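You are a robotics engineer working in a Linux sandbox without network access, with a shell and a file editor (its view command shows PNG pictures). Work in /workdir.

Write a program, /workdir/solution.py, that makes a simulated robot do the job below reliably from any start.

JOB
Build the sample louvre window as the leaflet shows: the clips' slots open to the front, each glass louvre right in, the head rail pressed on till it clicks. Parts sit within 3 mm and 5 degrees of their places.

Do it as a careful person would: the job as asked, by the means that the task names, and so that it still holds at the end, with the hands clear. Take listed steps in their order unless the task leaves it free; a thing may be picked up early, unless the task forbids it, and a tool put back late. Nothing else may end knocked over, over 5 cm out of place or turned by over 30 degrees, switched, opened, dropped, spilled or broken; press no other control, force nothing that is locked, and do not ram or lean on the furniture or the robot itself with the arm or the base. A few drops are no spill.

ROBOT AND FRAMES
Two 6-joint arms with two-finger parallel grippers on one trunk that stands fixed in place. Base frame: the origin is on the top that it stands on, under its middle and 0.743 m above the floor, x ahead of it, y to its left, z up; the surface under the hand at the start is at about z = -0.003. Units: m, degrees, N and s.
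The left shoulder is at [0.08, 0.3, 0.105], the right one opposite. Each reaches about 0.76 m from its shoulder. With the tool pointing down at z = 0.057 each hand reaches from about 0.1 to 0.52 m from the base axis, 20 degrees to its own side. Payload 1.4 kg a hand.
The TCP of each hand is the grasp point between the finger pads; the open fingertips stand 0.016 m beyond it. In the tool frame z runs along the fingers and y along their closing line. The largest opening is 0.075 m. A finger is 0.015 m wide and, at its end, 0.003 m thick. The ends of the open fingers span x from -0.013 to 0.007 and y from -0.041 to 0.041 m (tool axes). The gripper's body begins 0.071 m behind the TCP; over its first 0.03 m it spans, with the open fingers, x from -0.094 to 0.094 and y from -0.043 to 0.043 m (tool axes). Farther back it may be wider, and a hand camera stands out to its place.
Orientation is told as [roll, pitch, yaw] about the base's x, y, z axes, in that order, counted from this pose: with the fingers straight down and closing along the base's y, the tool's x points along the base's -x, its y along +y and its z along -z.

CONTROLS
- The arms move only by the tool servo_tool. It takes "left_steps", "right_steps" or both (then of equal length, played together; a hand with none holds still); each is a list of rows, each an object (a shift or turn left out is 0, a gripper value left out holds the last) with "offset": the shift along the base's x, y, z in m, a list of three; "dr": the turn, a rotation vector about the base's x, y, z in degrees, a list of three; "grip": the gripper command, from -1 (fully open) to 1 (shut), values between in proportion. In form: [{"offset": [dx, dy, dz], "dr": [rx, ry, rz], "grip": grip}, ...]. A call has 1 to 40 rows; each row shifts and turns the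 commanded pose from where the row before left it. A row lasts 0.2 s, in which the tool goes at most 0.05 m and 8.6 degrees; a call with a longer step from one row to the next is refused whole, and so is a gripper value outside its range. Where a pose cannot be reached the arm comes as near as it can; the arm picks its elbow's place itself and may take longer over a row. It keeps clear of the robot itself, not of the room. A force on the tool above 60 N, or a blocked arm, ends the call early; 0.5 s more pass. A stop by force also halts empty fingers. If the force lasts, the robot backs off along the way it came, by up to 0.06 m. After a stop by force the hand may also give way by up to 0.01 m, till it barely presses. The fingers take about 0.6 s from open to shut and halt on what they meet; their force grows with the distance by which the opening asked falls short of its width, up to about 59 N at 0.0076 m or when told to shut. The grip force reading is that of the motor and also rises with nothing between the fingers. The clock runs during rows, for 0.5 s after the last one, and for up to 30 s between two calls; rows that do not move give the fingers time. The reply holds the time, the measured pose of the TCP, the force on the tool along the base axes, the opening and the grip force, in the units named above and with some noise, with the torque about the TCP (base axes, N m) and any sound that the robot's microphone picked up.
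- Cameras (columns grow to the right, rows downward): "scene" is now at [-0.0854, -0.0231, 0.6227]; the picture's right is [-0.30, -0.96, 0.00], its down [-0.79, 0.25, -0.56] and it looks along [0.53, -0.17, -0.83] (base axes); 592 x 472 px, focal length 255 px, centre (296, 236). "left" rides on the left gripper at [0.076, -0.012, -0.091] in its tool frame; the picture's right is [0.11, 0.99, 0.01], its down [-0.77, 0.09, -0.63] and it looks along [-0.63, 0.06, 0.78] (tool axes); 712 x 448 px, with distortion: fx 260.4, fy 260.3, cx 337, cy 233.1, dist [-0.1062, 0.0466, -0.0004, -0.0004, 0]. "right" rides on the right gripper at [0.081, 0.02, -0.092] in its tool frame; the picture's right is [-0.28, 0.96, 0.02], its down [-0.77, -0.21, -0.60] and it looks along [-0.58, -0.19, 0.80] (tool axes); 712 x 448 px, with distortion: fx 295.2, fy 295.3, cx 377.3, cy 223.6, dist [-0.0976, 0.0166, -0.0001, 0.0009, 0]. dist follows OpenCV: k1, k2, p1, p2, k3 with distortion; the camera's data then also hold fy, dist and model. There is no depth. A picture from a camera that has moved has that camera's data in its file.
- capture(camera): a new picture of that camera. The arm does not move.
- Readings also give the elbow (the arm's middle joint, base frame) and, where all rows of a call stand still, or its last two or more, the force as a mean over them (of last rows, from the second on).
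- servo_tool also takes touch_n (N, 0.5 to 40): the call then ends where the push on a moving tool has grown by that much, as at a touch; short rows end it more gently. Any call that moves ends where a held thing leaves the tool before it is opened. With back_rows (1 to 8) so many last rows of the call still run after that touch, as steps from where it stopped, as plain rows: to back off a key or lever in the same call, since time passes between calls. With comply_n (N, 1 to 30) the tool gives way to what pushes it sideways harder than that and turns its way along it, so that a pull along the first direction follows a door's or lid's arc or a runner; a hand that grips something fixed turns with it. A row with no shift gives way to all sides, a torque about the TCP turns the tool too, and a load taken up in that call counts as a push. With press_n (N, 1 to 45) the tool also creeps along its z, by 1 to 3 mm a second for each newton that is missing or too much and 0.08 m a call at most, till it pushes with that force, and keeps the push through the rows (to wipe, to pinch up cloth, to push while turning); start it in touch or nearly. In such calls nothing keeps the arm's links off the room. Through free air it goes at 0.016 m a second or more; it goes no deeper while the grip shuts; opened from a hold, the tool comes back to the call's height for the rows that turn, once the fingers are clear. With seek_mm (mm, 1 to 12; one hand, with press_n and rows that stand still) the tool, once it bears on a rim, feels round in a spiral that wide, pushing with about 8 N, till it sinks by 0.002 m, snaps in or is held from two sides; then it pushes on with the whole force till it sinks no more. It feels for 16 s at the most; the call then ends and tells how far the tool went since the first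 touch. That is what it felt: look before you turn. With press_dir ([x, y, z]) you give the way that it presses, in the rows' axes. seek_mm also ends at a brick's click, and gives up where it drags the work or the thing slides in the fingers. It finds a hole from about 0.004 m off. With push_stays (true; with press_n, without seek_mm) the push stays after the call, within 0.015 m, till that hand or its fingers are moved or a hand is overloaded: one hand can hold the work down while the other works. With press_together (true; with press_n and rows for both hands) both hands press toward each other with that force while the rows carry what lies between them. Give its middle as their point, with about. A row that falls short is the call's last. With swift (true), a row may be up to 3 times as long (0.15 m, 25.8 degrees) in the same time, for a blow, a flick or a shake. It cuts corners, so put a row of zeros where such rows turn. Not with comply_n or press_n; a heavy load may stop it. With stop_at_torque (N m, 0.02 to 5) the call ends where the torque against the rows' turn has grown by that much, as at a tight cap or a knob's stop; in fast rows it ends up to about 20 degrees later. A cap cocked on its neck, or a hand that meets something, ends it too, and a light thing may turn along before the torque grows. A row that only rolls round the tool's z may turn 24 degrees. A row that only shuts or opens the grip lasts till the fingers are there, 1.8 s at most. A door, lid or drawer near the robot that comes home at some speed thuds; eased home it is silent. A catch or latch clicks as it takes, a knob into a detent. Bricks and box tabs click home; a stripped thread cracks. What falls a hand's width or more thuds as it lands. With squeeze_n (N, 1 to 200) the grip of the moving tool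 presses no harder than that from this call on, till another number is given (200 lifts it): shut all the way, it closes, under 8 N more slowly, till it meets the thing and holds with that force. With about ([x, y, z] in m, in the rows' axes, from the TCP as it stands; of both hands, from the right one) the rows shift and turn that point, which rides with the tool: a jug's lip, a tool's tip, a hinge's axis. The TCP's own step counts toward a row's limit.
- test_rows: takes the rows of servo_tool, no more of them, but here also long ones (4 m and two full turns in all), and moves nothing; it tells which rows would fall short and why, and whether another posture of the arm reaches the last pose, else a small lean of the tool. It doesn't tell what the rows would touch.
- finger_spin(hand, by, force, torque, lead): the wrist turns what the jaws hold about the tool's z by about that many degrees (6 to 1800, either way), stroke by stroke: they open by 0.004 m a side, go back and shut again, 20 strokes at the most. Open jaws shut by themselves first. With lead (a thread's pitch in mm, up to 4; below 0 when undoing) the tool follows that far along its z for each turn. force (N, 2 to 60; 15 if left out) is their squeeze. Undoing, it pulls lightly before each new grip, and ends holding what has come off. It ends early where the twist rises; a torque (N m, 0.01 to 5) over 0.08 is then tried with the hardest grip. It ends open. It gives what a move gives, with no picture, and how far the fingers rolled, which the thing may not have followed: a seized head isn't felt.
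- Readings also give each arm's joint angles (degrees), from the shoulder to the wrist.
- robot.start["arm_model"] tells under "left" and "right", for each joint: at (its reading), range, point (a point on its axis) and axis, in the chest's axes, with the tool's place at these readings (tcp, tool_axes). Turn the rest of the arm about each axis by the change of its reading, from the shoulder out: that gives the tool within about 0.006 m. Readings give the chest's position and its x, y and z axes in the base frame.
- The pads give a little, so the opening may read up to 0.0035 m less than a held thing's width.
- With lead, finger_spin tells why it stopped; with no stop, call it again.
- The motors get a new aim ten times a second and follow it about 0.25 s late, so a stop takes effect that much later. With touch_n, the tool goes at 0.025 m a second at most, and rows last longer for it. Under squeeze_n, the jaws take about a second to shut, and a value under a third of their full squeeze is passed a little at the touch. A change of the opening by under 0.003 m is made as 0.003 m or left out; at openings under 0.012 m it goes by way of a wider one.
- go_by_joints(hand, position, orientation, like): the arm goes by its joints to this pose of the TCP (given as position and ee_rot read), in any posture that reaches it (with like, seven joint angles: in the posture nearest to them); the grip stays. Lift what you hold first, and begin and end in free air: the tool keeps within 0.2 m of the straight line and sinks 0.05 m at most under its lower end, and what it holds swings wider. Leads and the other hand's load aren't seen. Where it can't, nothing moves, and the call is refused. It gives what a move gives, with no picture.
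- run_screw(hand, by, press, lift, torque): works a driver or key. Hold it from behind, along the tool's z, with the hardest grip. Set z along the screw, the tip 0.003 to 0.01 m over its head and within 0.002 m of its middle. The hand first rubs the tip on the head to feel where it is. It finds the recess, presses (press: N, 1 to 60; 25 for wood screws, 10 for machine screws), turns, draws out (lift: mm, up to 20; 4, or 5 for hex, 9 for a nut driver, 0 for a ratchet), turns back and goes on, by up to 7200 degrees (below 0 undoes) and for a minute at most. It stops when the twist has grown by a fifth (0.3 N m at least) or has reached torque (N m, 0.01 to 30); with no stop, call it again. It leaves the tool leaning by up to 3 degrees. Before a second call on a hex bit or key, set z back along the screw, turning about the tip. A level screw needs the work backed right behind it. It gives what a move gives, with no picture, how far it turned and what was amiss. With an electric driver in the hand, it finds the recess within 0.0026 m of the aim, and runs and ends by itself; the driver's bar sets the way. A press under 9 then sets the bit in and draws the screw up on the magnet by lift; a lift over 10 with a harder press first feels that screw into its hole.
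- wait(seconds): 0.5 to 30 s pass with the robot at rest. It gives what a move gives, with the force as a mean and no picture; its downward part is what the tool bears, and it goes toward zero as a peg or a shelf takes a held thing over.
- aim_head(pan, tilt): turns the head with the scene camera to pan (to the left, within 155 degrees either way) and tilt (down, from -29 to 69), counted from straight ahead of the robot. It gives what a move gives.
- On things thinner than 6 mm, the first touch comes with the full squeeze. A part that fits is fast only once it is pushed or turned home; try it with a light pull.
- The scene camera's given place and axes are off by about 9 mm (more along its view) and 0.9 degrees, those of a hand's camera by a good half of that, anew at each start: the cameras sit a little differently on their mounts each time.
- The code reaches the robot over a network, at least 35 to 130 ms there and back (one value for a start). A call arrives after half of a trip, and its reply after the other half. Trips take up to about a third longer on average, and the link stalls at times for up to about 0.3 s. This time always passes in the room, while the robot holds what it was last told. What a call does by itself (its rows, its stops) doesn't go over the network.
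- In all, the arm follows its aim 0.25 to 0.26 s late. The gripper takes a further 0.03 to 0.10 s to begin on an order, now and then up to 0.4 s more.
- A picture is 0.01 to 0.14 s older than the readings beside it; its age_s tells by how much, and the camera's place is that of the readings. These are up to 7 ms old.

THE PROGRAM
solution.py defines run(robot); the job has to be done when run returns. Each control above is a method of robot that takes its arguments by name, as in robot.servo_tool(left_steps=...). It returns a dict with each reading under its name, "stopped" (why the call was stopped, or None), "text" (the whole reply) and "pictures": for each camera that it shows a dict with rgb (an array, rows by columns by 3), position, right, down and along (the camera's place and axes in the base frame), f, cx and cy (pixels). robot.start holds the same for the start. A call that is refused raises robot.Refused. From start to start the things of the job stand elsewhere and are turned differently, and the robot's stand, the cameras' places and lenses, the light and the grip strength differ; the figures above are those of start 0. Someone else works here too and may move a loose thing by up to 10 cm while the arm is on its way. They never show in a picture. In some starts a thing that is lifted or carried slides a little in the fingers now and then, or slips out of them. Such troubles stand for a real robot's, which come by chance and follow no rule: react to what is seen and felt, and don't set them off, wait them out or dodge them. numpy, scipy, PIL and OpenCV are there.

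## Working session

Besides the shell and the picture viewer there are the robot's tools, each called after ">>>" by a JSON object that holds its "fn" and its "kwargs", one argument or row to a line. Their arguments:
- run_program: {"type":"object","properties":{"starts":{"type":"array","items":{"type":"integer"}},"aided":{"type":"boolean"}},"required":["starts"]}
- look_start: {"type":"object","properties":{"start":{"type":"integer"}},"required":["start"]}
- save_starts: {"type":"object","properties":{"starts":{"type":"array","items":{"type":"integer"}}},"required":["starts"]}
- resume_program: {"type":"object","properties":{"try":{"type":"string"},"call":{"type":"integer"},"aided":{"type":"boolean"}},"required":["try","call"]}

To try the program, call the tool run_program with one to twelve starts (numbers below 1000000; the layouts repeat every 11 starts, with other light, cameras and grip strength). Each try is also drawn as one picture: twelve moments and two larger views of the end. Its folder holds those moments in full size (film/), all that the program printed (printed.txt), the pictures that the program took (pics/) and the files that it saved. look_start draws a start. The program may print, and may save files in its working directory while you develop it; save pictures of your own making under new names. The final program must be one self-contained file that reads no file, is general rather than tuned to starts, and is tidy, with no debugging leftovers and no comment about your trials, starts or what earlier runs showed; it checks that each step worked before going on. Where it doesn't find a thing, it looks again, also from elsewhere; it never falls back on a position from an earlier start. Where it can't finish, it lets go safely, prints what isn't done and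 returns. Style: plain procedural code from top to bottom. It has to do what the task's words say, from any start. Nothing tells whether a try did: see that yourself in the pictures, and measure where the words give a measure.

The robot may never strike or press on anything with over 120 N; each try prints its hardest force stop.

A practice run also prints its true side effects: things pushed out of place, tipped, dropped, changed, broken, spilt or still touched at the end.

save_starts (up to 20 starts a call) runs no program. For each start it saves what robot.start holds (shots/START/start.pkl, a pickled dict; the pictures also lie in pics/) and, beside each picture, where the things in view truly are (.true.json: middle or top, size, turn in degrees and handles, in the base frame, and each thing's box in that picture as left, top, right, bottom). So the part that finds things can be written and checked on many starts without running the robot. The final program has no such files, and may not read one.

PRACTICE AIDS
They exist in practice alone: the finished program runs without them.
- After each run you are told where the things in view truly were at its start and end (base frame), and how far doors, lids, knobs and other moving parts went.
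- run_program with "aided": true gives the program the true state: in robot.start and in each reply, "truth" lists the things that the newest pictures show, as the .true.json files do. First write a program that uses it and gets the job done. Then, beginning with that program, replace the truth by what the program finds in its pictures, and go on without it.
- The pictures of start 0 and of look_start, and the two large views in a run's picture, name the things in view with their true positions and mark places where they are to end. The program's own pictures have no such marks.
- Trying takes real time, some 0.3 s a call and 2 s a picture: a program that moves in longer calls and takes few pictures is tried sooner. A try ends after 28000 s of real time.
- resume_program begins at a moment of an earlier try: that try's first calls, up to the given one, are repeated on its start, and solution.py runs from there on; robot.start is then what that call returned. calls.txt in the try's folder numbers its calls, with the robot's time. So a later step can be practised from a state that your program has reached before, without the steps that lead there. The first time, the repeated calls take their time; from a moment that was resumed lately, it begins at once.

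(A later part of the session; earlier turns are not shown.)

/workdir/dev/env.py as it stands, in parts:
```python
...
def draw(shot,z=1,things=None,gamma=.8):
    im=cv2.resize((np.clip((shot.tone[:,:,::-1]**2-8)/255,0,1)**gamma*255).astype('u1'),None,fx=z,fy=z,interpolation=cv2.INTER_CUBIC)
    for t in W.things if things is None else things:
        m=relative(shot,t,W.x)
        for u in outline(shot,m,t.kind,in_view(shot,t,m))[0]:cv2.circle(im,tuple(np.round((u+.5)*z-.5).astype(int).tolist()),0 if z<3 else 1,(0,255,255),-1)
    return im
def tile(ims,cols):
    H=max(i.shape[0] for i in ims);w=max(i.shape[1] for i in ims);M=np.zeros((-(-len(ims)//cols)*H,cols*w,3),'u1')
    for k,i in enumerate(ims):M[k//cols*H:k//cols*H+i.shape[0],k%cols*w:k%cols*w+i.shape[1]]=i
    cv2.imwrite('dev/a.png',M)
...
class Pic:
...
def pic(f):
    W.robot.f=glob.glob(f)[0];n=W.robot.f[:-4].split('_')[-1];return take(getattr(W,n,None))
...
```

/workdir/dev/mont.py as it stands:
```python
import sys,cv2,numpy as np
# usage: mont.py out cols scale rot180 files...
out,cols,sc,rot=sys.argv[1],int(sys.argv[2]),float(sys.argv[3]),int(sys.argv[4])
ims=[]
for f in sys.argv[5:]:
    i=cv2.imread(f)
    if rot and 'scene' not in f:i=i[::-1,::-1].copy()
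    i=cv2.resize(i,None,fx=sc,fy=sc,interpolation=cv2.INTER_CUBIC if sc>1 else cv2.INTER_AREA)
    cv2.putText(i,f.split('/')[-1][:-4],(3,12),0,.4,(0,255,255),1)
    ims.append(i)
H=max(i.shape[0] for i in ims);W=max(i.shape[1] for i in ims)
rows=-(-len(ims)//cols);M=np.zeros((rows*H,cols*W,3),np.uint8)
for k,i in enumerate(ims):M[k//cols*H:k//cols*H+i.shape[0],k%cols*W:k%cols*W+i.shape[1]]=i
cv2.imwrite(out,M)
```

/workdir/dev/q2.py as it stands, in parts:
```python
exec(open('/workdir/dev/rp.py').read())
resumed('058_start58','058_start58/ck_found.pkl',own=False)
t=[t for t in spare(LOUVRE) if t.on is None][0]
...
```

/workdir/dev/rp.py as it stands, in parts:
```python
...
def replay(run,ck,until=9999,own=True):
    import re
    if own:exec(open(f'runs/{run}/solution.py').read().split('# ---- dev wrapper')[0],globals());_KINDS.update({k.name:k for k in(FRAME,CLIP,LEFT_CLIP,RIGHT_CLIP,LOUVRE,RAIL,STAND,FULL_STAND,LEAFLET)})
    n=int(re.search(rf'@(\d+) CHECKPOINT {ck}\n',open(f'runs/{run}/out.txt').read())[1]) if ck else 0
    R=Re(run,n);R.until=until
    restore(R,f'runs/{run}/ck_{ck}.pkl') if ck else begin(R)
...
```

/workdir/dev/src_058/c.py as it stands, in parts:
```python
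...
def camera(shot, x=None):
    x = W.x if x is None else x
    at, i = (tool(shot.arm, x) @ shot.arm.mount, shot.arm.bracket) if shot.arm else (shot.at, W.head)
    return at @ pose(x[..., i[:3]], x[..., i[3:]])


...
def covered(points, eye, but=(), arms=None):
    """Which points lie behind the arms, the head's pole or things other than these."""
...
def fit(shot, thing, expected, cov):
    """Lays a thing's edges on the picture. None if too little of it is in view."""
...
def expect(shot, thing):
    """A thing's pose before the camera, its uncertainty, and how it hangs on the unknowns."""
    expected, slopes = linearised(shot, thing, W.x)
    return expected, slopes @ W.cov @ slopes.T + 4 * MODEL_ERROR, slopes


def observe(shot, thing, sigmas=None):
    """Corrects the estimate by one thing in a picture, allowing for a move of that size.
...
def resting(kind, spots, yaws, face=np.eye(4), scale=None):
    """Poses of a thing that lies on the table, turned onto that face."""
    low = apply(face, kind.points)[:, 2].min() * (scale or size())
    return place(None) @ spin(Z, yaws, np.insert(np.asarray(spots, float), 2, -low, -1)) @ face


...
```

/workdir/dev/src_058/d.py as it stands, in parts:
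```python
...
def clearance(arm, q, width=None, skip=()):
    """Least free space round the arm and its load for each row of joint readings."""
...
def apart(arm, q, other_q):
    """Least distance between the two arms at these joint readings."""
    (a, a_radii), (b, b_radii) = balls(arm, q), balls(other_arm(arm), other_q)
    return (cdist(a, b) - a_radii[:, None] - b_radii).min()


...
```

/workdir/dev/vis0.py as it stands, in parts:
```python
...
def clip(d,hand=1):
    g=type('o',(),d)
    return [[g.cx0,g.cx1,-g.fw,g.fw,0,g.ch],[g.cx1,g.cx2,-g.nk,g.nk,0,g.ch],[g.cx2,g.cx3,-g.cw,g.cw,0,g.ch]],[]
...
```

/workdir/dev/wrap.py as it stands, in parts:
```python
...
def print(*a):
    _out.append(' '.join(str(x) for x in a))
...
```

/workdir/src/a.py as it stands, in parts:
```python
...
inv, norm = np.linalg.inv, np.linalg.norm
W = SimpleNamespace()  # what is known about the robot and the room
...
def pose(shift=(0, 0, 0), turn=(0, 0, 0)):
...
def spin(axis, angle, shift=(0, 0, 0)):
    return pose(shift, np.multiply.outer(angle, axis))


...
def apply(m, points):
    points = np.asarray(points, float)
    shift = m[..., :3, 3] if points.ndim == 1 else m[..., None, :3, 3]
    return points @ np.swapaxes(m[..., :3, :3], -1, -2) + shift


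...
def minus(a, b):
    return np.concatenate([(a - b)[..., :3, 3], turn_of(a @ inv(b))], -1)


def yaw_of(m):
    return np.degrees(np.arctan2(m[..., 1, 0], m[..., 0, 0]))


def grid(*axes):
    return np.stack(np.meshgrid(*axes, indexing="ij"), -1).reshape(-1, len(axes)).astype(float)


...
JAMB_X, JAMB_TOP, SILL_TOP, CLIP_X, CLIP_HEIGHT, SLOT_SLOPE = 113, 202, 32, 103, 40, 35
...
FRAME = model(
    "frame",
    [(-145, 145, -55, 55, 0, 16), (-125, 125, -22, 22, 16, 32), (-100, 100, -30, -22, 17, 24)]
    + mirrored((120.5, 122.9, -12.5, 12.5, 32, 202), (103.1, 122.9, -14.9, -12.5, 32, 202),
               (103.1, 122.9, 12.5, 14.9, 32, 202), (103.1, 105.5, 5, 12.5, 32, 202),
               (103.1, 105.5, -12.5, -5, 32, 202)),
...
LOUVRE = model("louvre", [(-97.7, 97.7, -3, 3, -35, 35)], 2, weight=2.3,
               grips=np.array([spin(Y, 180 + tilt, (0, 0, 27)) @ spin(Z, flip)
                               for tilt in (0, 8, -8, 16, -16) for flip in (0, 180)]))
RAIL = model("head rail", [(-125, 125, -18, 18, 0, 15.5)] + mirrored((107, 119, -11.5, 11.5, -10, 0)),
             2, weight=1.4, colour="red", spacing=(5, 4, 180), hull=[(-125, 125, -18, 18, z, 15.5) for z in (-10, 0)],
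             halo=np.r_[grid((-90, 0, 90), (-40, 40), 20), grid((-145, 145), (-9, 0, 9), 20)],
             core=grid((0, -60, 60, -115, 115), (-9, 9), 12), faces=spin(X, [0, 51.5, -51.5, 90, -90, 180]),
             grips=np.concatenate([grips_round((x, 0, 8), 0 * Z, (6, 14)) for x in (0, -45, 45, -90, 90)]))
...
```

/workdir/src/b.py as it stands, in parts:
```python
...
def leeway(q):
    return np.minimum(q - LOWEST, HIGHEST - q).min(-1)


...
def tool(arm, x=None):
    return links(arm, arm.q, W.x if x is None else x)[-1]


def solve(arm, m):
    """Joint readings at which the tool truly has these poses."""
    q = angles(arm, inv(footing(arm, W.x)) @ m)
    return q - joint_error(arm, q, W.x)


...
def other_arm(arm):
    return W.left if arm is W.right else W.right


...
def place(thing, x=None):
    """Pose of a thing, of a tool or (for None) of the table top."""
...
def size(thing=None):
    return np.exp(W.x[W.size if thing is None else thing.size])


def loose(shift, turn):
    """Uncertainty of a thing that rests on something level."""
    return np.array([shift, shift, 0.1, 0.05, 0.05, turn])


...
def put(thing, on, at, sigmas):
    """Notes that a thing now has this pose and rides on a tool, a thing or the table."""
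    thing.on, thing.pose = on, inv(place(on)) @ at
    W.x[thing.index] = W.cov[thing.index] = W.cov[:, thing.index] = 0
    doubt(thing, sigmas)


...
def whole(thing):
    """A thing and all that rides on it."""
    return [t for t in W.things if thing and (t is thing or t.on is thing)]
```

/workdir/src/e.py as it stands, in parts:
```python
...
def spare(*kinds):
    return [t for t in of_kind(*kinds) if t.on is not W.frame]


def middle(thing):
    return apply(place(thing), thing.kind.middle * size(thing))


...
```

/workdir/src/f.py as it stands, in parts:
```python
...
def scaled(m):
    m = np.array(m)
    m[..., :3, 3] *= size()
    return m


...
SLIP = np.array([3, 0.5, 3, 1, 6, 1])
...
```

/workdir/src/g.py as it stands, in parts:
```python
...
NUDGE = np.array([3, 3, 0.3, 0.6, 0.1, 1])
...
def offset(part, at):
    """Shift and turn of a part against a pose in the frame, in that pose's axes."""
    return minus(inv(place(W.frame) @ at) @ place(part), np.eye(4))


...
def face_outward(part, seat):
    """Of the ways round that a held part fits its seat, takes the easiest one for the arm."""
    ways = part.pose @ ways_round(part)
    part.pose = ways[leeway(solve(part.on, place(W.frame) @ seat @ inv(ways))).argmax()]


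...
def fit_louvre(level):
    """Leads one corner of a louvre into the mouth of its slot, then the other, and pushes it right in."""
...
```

View /workdir/dev/a.png

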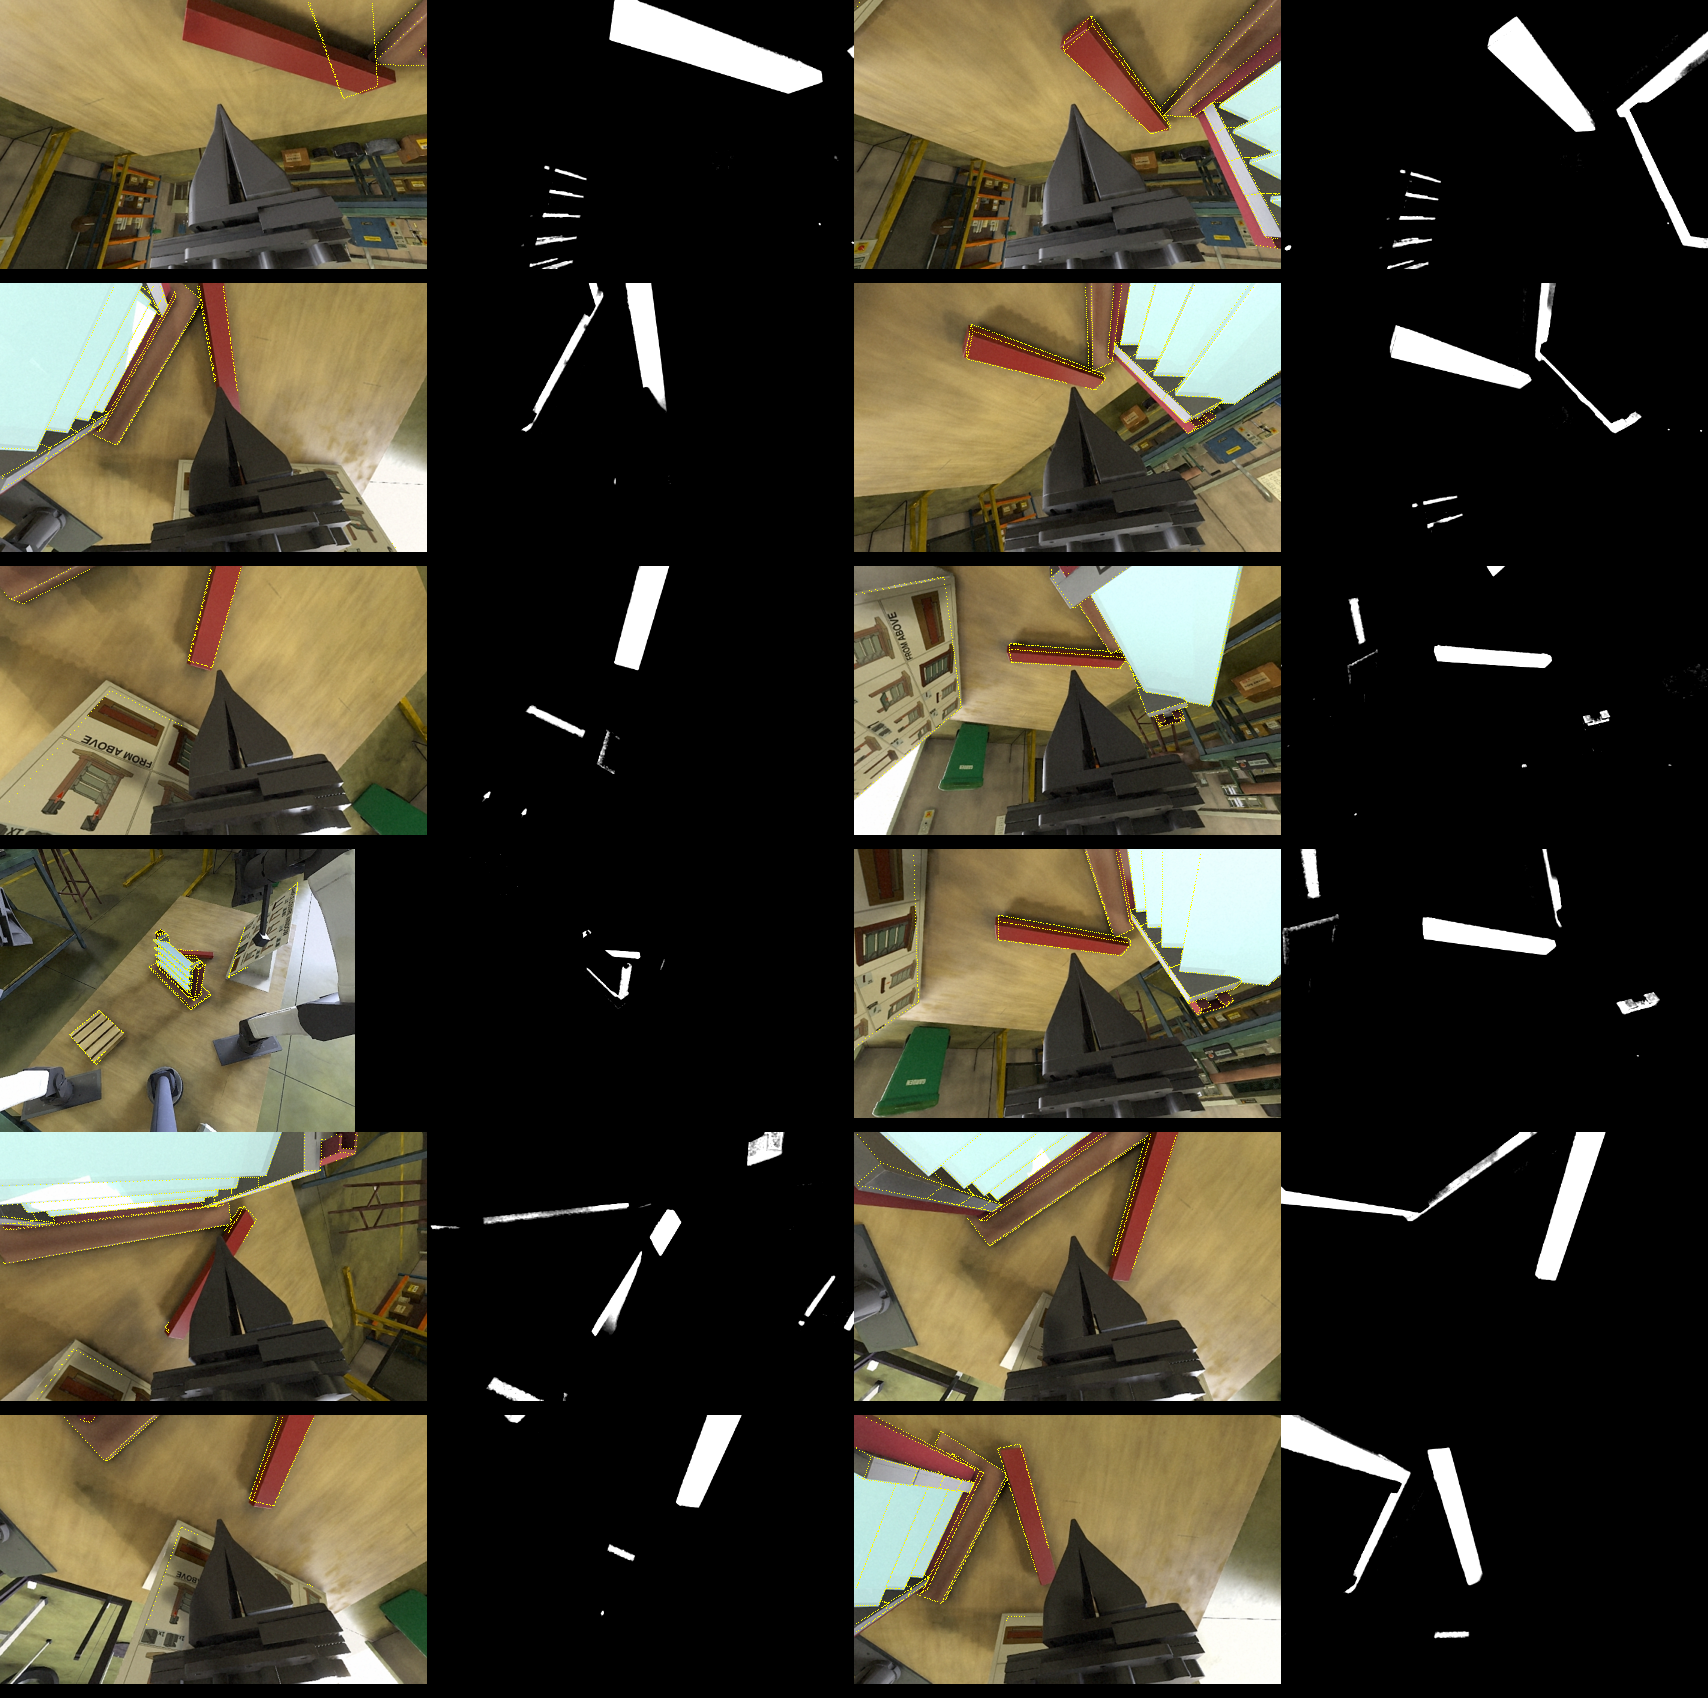

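```bash
cd /workdir && cat > dev/x.py <<'E'
exec(open('/workdir/dev/rp.py').read())
replay('061_start74','G3',own=False)
W.robot=Pic()
def P(n):return pic('runs/060_start74/pics/%s_*.png'%n)
put(W.frame,None,resting(FRAME,place(W.frame)[:2,3]+(11,2),yaw_of(place(W.frame))-3),loose(3,2))
W.right.width=0
P(599)
for n in '576 574 584 586 600 603 605 609'.split():observe(P(n),W.frame,NUDGE)
x0,c0=W.x.copy(),W.cov.copy()
for n in '572 574 576 579 584 586 588 590 593 600 603 605 607 609 612 614 616 618 620 622'.split():
    W.x,W.cov=x0.copy(),c0.copy()
    last=resting(RAIL,(512,-219),70) if int(n)>595 else resting(RAIL,(556,-218),99)
    s=P(n)
    observe(s,W.frame)
    o=[]
    for sg in (loose(5,4),(5,5,2.5,1.5,1.5,4),(5,5,3,4,4,4)):
        put(W.rail,None,last,sg)
        f=fit(s,W.rail,*expect(s,W.rail)[:2])
        m=camera(s)@scaled(f.pose)
        o+=[round(f.match,2),f.count,minus(inv(last)@m,np.eye(4)).round(1)]
    print(n,*o)
E
python dev/x.py; cat > dev/y.py <<'E'
exec(open('/workdir/dev/rp.py').read())
replay('061_start73','R3',own=True)
_look=look
def look(arm, target, distance, side=Z, cone=50, thing=None, whim=5, across=0 * X):
    other, lenses = other_arm(arm), pose(turn=Rotation.random(60000, np.random.default_rng(1)).as_rotvec(degrees=True))
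    back = apply(lenses, (0, 0.25, -0.97))
    off = np.degrees(np.arccos(np.clip(back @ side / norm(side), -1, 1)))
    lenses[:, :3, 3] = target + back * distance * np.random.uniform(0.9, 1.15, (len(back), 1))
    q = solve(arm, lenses @ inv(arm.mount))
    i=np.flatnonzero((leeway(q) > 4) & (q[:, 1] > -25) & (off < cone))
    c=clearance(arm,q[i]);a=np.array([apart(arm,x,other.q if other.bound is None else other.bound) for x in q[i]])
    v=np.array([not covered(target + grid((-10, 10), (-10, 10), 10), l[:3,3], whole(thing), [other]).any() for l in lenses[i]])
    print(distance,cone,len(i),(c>25).sum(),(a>25).sum(),v.sum(),((c>25)&(a>25)&v).sum(),((c>15)&(a>15)&v).sum())
    r=_look(arm,target,distance,side,cone,thing,whim,across);print(r is not None);return r
try:fit_louvre(3)
except Exception as e:print(repr(e))
E
python dev/y.py
```

```text
572 0.32 327 [ 0.1 17.3 -0.8  0.1  0.1 -0.2] 0.33 330 [-1.6  8.2  1.2 -6.2  0.6 -0.9] 0.87 343 [-0.3  2.5  3.1 16.7  0.2 -0.4]
574 0.32 196 [ 0.1  3.9  2.6 -0.4  0.2  0.5] 0.72 196 [ 0.3  5.6 11.2 -4.8  0.7 -0.7] 0.93 198 [-0.   0.8  0.1 16.6 -0.2 -0.5]
576 0.35 169 [ 1.3  5.5  0.4 -0.1 -0.  -1.7] 0.6 169 [-1.6  7.9  8.9 -7.2 -0.1 -0.3] 0.93 178 [ 3.5 -0.8 -4.6 16.6  0.2 -0.5]
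579 0.63 226 [-2.1 -0.  -1.1  0.1 -0.1 -0.3] 0.66 198 [ 2.7  0.8  4.4 -9.  -0.6 -0.2] 0.57 170 [ 2.   0.7  4.5 -9.5 -0.5 -0.2]
584 0.36 246 [-0.6  7.6 -0.2 -0.   0.  -2.3] 0.58 239 [ 5.   9.9  2.8 -7.4  0.1 -0.1] 0.89 258 [ 0.8  1.9  1.6 17.1 -0.2  0.5]
586 0.5 112 [ 2.3  0.1 -0.9  0.1  0.1 -0.7] 0.66 109 [ 5.3 -2.7 -5.9  0.5  2.1 -1.6] 0.91 109 [ 2.3  1.  -0.6 16.7 -0.5 -0.4]
588 0.49 158 [-2.3  0.6  1.9 -0.  -0.1  0.2] 0.87 166 [-6.8  1.7 10.5 -0.4 -0.9 -0.2] 0.97 210 [ 1.8  2.3  0.9 17.6 -0.1 -0.3]
590 0.44 228 [ 1.2 -9.3  0.1 -0.  -0.  -0.4] 0.65 240 [ 0.7  1.2  4.4 10.1 -1.9  1.7] 0.89 242 [ 1.9  0.9  1.  16.8  0.3 -1. ]
593 0.49 341 [ 1.4  0.5 -0.2  0.   0.  -0.2] 0.66 329 [ 1.4  3.6  5.  -7.   0.8 -0.6] 0.93 361 [ 1.5  2.1  2.7 17.6 -0.3 -0.1]
600 0.47 281 [ 0.9  1.6  0.1  0.   0.  -0.2] 0.41 281 [-4.   2.9  8.2 -1.8  0.9 -0.5] 0.93 293 [ 0.2 -0.1  0.8 15.6 -0.4 -0. ]
603 0.72 160 [ 0.1 -1.8  0.8  0.  -0.1 -0.3] 0.76 151 [-0.7 -0.7  7.8 -5.5 -1.6 -0. ] 0.95 173 [ 0.  -0.7 -1.7 15.5 -0.8 -0.1]
605 0.44 296 [ 0.2  3.5 -0.   0.   0.  -0.4] 0.58 293 [-2.7  7.2 10.9 -2.   2.9 -1.6] 0.91 293 [ 0.2 -0.2 -0.  15.3 -0.5 -0.1]
607 0.76 156 [-1.7 -0.6  3.2 -0.1 -0.  -0.5] 0.91 152 [-0.6  0.   8.9 -3.9  0.2 -0.5] 0.92 141 [-2.1 -0.   8.8 -3.9  0.2 -0.5]
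609 0.44 223 [-1.9 -6.3 -0.   0.   0.  -0.6] 0.65 230 [-0.2  0.8  5.1  9.3  1.8 -2.4] 0.89 235 [-0.8 -1.3  0.  15.  -1.   0.8]
612 0.43 27 [-2.5 -4.4  0.   0.   0.   5.2] 0.48 28 [-1.8 -4.4  0.2  3.9  0.6  2.2] 0.85 25 [-0.  -2.2  0.5 13.6 -0.2 -0. ]
614 0.42 269 [ 0.3  4.9 -0.  -0.  -0.  -0.4] 0.53 259 [ 0.5  6.3  7.5 -7.9  1.9 -1.5] 0.87 275 [ 0.1 -1.4 -0.3 14.9 -0.7  0.4]
616 0.37 80 [-0.5 -2.1  0.9  0.  -0.  -0.4] 0.53 78 [ 1.5  0.3  2.8  8.   3.4 -2.1] 0.84 81 [-0.1  0.8  1.3 15.3  0.8 -0.9]
618 0.53 232 [-0.2 -2.  -0.8  0.1  0.1 -0.5] 0.73 220 [-0.2  6.4 15.1 -5.  -0.5 -0.2] 0.93 226 [-6.8 -1.6 -1.  15.1 -0.3 -0.3]
620 0.33 166 [-0.7 -1.7  0.6 -0.1 -0.  -3.1] 0.68 167 [ 2.8  5.1 11.6 -4.7  2.1 -1.3] 0.92 175 [-0.4 -0.3  0.5 15.6 -0.2 -0.2]
622 0.55 163 [-0.2 -3.1 -1.2  0.2  0.   0.2] 0.87 155 [ 1.3 -1.6 -6.9  4.4 -0.5 -0.3] 0.88 150 [  2.4  -1.3 -11.5   2.3  -1.2  -0.4]
  @633 picked louvre 6.1000000000000005 [-0.17  0.28  1.88  0.   -0.22  0.06]
  @635 grip [ 0.23  0.29 -2.84 -0.21 -0.7   0.04]
245 35 7 4 0 4 0 4
False
ValueError('cannot reshape array of size 0 into shape (0,newaxis)')
```

```bash
cd /workdir && cat > dev/y.py <<'E'
exec(open('/workdir/dev/rp.py').read())
def stats(arm, target, distance, side, thing,N=20000):
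    other, lenses = other_arm(arm), pose(turn=Rotation.random(N, np.random.default_rng(1)).as_rotvec(degrees=True))
    back = apply(lenses, (0, 0.25, -0.97))
    off = np.degrees(np.arccos(np.clip(back @ side / norm(side), -1, 1)))
    lenses[:, :3, 3] = target + back * distance * np.random.uniform(0.9, 1.15, (len(back), 1))
    q = solve(arm, lenses @ inv(arm.mount))
    i=np.flatnonzero((leeway(q) > 4) & (q[:, 1] > -25) & (off < 75))
    if not len(i):return None
    c=clearance(arm,q[i]);a=np.array([apart(arm,x,other.q if other.bound is None else other.bound) for x in q[i]])
    v=np.array([not covered(target + grid((-10, 10), (-10, 10), 10), l[:3,3], whole(thing), [other]).any() for l in lenses[i]])
    return ' '.join('%d/%d/%d'%((off[i]<k).sum(),((c>25)&(a>25)&v&(off[i]<k)).sum(),((c>15)&(a>15)&v&(off[i]<k)).sum()) for k in (35,50,62,75))
def watch(arm,point,side,whim=5):
    at=place(W.frame)
    for d in (160,200,245,290):print('   ',d,stats(arm,apply(at, np.multiply(point, size())),d,at[:3,:3]@side,W.frame))
    raise End
_w=watch
for run,cks in (('061_start73',(0,1,2,3)),('061_start74',(0,3))):
  for l in cks:
    replay(run,'R%d'%l,own=True);watch=_w;note=lambda *a:0
    print(run,l)
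    try:fit_louvre(l)
    except End as e:pass
E
python dev/y.py
```

```text
<function run at 0x7f5ef90a99e0> 0
    160 600/10/44 1103/29/88 1496/33/108 1811/37/131
    200 417/36/77 808/65/126 1109/93/176 1341/109/204
    245 223/18/45 488/39/105 697/41/117 902/42/120
    290 66/7/13 171/14/34 233/14/35 314/14/35Traceback (most recent call last):
  File "/workdir/dev/y.py", line 20, in <module>
    replay(run,'R%d'%l,own=True);watch=_w;note=lambda *a:0
    ~~~~~~^^^^^^^^^^^^^^^^^^^^^^
  File "<string>", line 16, in replay
FileNotFoundError: [Errno 2] No such file or directory: 'runs/<function run at 0x7f5ef90a99e0>/solution.py'
```

```bash
cd /workdir && sed -i 's/for run,cks/for rn,cks/; s/replay(run,/replay(rn,/; s/print(run,l)/print(rn,l)/' dev/y.py && python dev/y.py
```

```text
061_start73 0
    160 600/12/52 1096/33/98 1481/35/121 1789/40/144
    200 419/35/75 791/61/122 1089/86/169 1315/104/198
    245 216/22/44 478/48/87 686/54/105 912/57/114
    290 70/6/22 167/11/41 226/11/42 300/11/42
061_start73 1
    160 430/10/50 830/17/79 1164/21/101 1407/24/116
    200 249/11/30 528/27/61 740/34/80 912/38/93
    245 81/4/14 203/8/25 303/11/33 399/11/34
    290 11/2/2 33/2/2 37/2/2 53/2/2
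061_start73 2
    160 238/1/23 536/4/34 780/7/50 985/8/60
    200 95/0/5 278/5/17 425/7/27 553/13/51
    245 19/0/1 62/1/4 98/1/9 124/1/15
    290 0/0/0 2/0/0 2/0/0 3/0/1
061_start73 3
    160 118/0/3 319/1/7 504/1/12 656/1/12
    200 41/0/5 131/1/10 235/1/12 316/1/15
    245 4/0/1 13/0/1 24/0/2 34/0/3
    290 None
061_start74 0
    160 510/2/8 998/9/26 1396/9/32 1748/9/49
    200 404/15/37 796/34/84 1113/45/119 1364/60/143
    245 268/10/32 559/31/71 802/40/86 976/43/94
    290 146/25/44 322/39/81 485/48/99 628/55/115
061_start74 3
    160 197/0/7 452/0/8 697/0/10 951/0/20
    200 111/24/33 279/33/61 453/44/86 626/66/134
    245 51/23/28 135/52/62 239/75/97 326/106/136
    290 14/6/7 33/17/18 50/23/26 73/33/36
```

```bash
cd /workdir && P=runs/060_start73/pics; ls $P/*.png | sed 's/.*\///; s/.png//' | awk -F_ '$1>285 && $1<392' | tr '\n' ' '; sed -n 268,345p runs/060_start73/calls.txt | awk '{printf "%s %s %s;", $1,$2,substr($4,1,1)}'; python dev/mont.py dev/a.png 4 0.62 1 $(ls $P/*_left.png | awk -F/ '{n=$4+0; if(n>297 && n<366) print}')
```

```text
291_left 295_left 302_left 305_left 306_right 308_left 309_right 314_left 315_right 319_left 320_right 322_left 323_right 327_left 328_right 330_left 331_right 333_left 334_right 341_left 342_right 345_left 346_right 348_left 349_right 355_left 356_right 358_left 359_right 364_right 367_right 370_right 372_left 373_right 376_scene 378_left 380_left 382_left 384_right 387_right 268 533.5 c;269 533.9 c;270 535.2 s;271 536.2 s;272 544.9 s;273 547.7 s;274 547.7 c;275 548.1 c;276 551.9 s;277 552.9 s;278 553.0 c;279 553.5 c;280 555.2 s;281 555.3 c;282 555.7 c;283 557.1 s;284 565.7 s;285 568.5 s;286 568.6 c;287 569.0 c;288 572.6 s;289 572.6 c;290 573.0 c;291 574.8 s;292 574.9 c;293 575.3 c;294 576.6 s;295 577.6 s;296 578.6 s;297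 587.2 s;298 589.8 s;299 589.9 c;300 590.3 c;301 594.1 s;302 595.1 s;303 595.2 c;304 595.7 c;305 597.5 s;306 597.6 c;307 598.0 c;308 599.4 s;309 600.4 s;310 601.4 s;311 610.0 s;312 612.8 s;313 612.9 c;314 613.3 c;315 617.3 s;316 617.4 c;317 617.9 c;318 619.1 s;319 620.5 s;320 622.3 s;321 622.4 c;322 627.8 s;323 631.2 s;324 631.3 c;325 632.8 s;326 640.8 s;327 640.9 c;328 642.4 s;329 642.5 c;330 642.7 c;331 644.7 s;332 649.9 s;333 650.0 c;334 653.8 s;335 653.9 c;336 658.5 s;337 658.6 c;338 663.2 s;339 663.3 c;340 671.9 s;341 672.0 c;342 675.9 s;343 679.1 s;344 679.2 c;345 680.8 s;
```

View /workdir/dev/a.png

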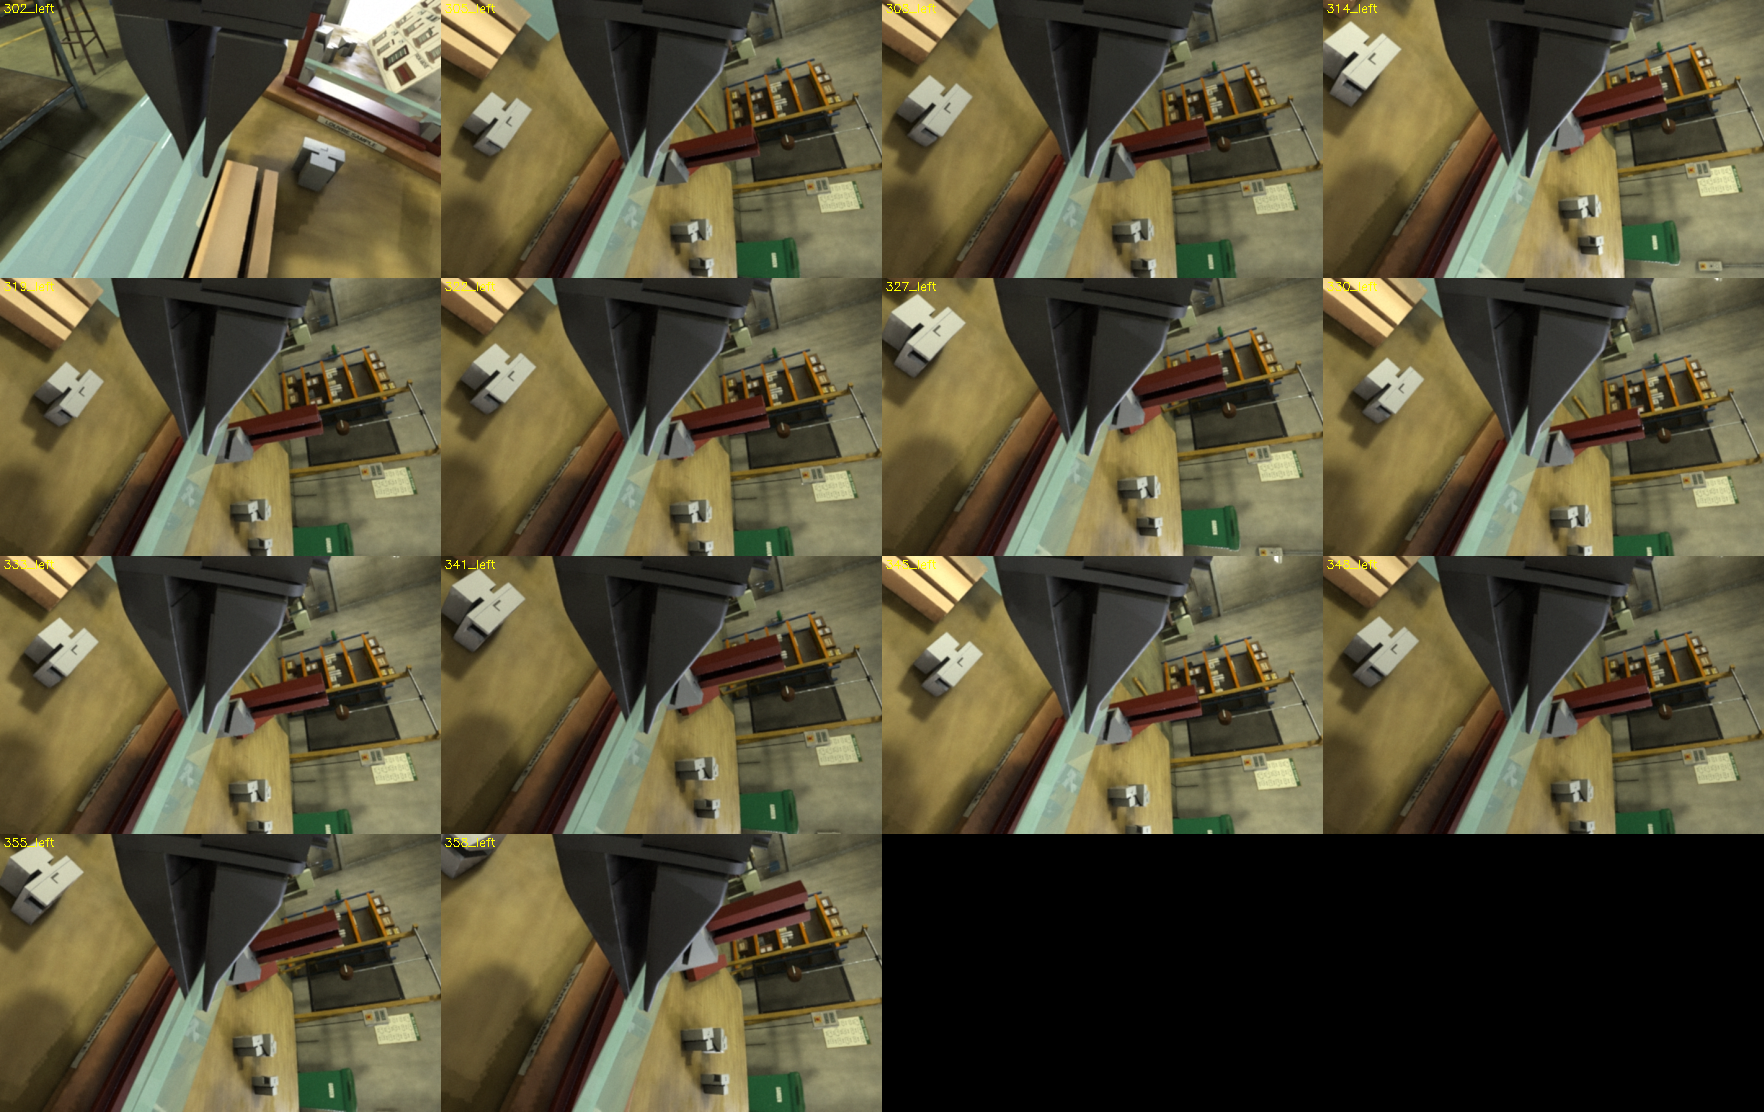

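```bash
cd /workdir && cat > dev/x.py <<'E'
exec(open('/workdir/dev/rp.py').read())
replay('061_start73','R1',own=False)
W.robot=Pic()
def P(n):return pic('runs/060_start73/pics/%s_*.png'%n)
def trace(shot,t,f,su):print('    ',t.kind.name,round(f.match,2),f.count,round(su))
put(W.frame,None,resting(FRAME,(318,-128),-147),loose(10,4))
import os
for f in sorted(os.listdir('runs/060_start73/pics')):
    if f.endswith('png') and 262<int(f[:3])<296:
        s=P(f[:3]);print(f,observe(s,W.frame,NUDGE),place(W.frame)[:3,3],yaw_of(place(W.frame)))
L=sorted(spare(LOUVRE),key=lambda t:middle(t)[1])[0]
W.left.width=6
s=P(302);g=scaled(LOUVRE.grips)[0]
put(L,W.left,tool(W.left)@inv(g),(3,1,3,1,12,1))
observe(s,L,SLIP);print(minus(inv(tool(W.left))@place(L),inv(g)))
P(306)
ims=[]
seat = scaled(spin(X, 90 - SLOT_SLOPE, (0, 13.9, 72 + 5.7)) @ pose(Z * 35));face_outward(L,seat)
for n in (305,308,314,319,322,327,330,333,341,345,348,355,358):
    s=P(n);observe(s,W.frame,NUDGE);observe(s,L,SLIP)
    print(n,offset(L,seat),place(W.frame)[:3,3],yaw_of(place(W.frame)))
    if n in(308,314,355,358):ims.append(draw(s,1.25,whole(W.frame)+[L]))
tile(ims,2)
E
python dev/x.py
```

```text
265_right.png None [ 318.   -128.      3.46] -147.0
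270_right.png None [ 318.   -128.      3.46] -147.0
     frame 0.46 595 5
273_left.png True [ 332.54 -142.05    3.42] -149.70599252598203
     frame 0.35 275 2
274_right.png False [ 332.54 -142.05    3.42] -149.70599252598203
     frame 0.52 721 0
275_left.png True [ 332.56 -141.95    3.39] -149.69815971661873
     frame 0.35 282 0
277_right.png False [ 332.56 -141.95    3.39] -149.69815971661873
     frame 0.52 720 0
278_left.png True [ 332.53 -141.87    3.38] -149.686337030449
     frame 0.31 343 2
282_right.png False [ 332.53 -141.87    3.38] -149.686337030449
     frame 0.53 674 1
283_left.png True [ 332.49 -141.76    3.35] -149.6682638949829
     frame 0.53 672 1
291_left.png True [ 332.46 -141.66    3.33] -149.64966161190284
     frame 0.65 289 6
295_left.png True [ 332.47 -142.76    3.16] -149.7751226154271
     louvre 0.85 92 4
[-0.22  0.81  4.44  0.95 -1.51  0.59]
     frame 0.6 480 2
     louvre 0.79 96 42
305 [-0.66  5.26 92.15 -0.47  1.06  0.23] [ 333.3  -142.48    3.18] -149.69800534842375
     frame 0.52 471 1
     louvre 0.86 98 0
308 [-0.44 -3.66 76.23  0.65  2.25 -0.51] [ 333.44 -142.59    3.14] -149.69000877319286
     frame 0.51 358 12
     louvre 0.68 96 0
314 [ 8.01 -4.45 38.21  0.16 -1.71 -1.6 ] [ 333.99 -142.76    2.99] -149.5553573247733
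     frame 0.48 469 6
     louvre 0.85 98 1
319 [ 8.88 -5.28 90.71  0.32  2.98  0.11] [ 334.14 -142.93    3.03] -149.48775469176803
     frame 0.44 475 1
     louvre 0.86 99 0
322 [ 3.94 -3.6  72.31  0.75  3.98  0.49] [ 334.14 -142.93    3.03] -149.487740075771
     frame 0.57 353 124
     louvre 0.7 96 0
327 [ 8.36 -5.   39.84 -0.02 -1.92 -1.43] [ 334.64 -148.67    2.94] -147.65344612315516
     frame 0.53 478 3
     louvre 0.83 97 0
330 [ 3.92 -4.02 92.82  0.93  3.61 -0.08] [ 336.   -148.54    2.99] -147.61375821812558
     frame 0.52 471 3
     louvre 0.86 98 0
333 [ 4.21 -5.08 74.54  0.57  3.68 -0.01] [ 335.17 -148.76    2.97] -147.58374670517492
     frame 0.53 366 16
     louvre 0.71 96 0
341 [10.32 -5.07 41.28  0.42 -1.39 -1.22] [ 338.81 -150.31    2.93] -146.7000188712429
     frame 0.51 485 1
     louvre 0.83 97 0
345 [ 5.33 -1.25 93.14  0.58  3.81  0.05] [ 338.86 -150.85    2.93] -146.6070030134856
     frame 0.49 469 1
     louvre 0.87 98 0
348 [ 1.69 -5.57 77.15  0.86  2.66 -0.54] [ 338.87 -151.07    2.9 ] -146.5474943819933
     frame 0.53 358 10
     louvre 0.69 98 0
355 [11.19 -4.16 39.66  0.27 -1.43 -1.59] [ 339.13 -151.68    2.85] -146.34700737737
     frame 0.31 203 240
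     louvre 0.83 98 0
358 [10.96 -6.04 -2.37 -0.4  -0.83 -0.16] [ 339.13 -151.68    2.85] -146.34699280891903
```

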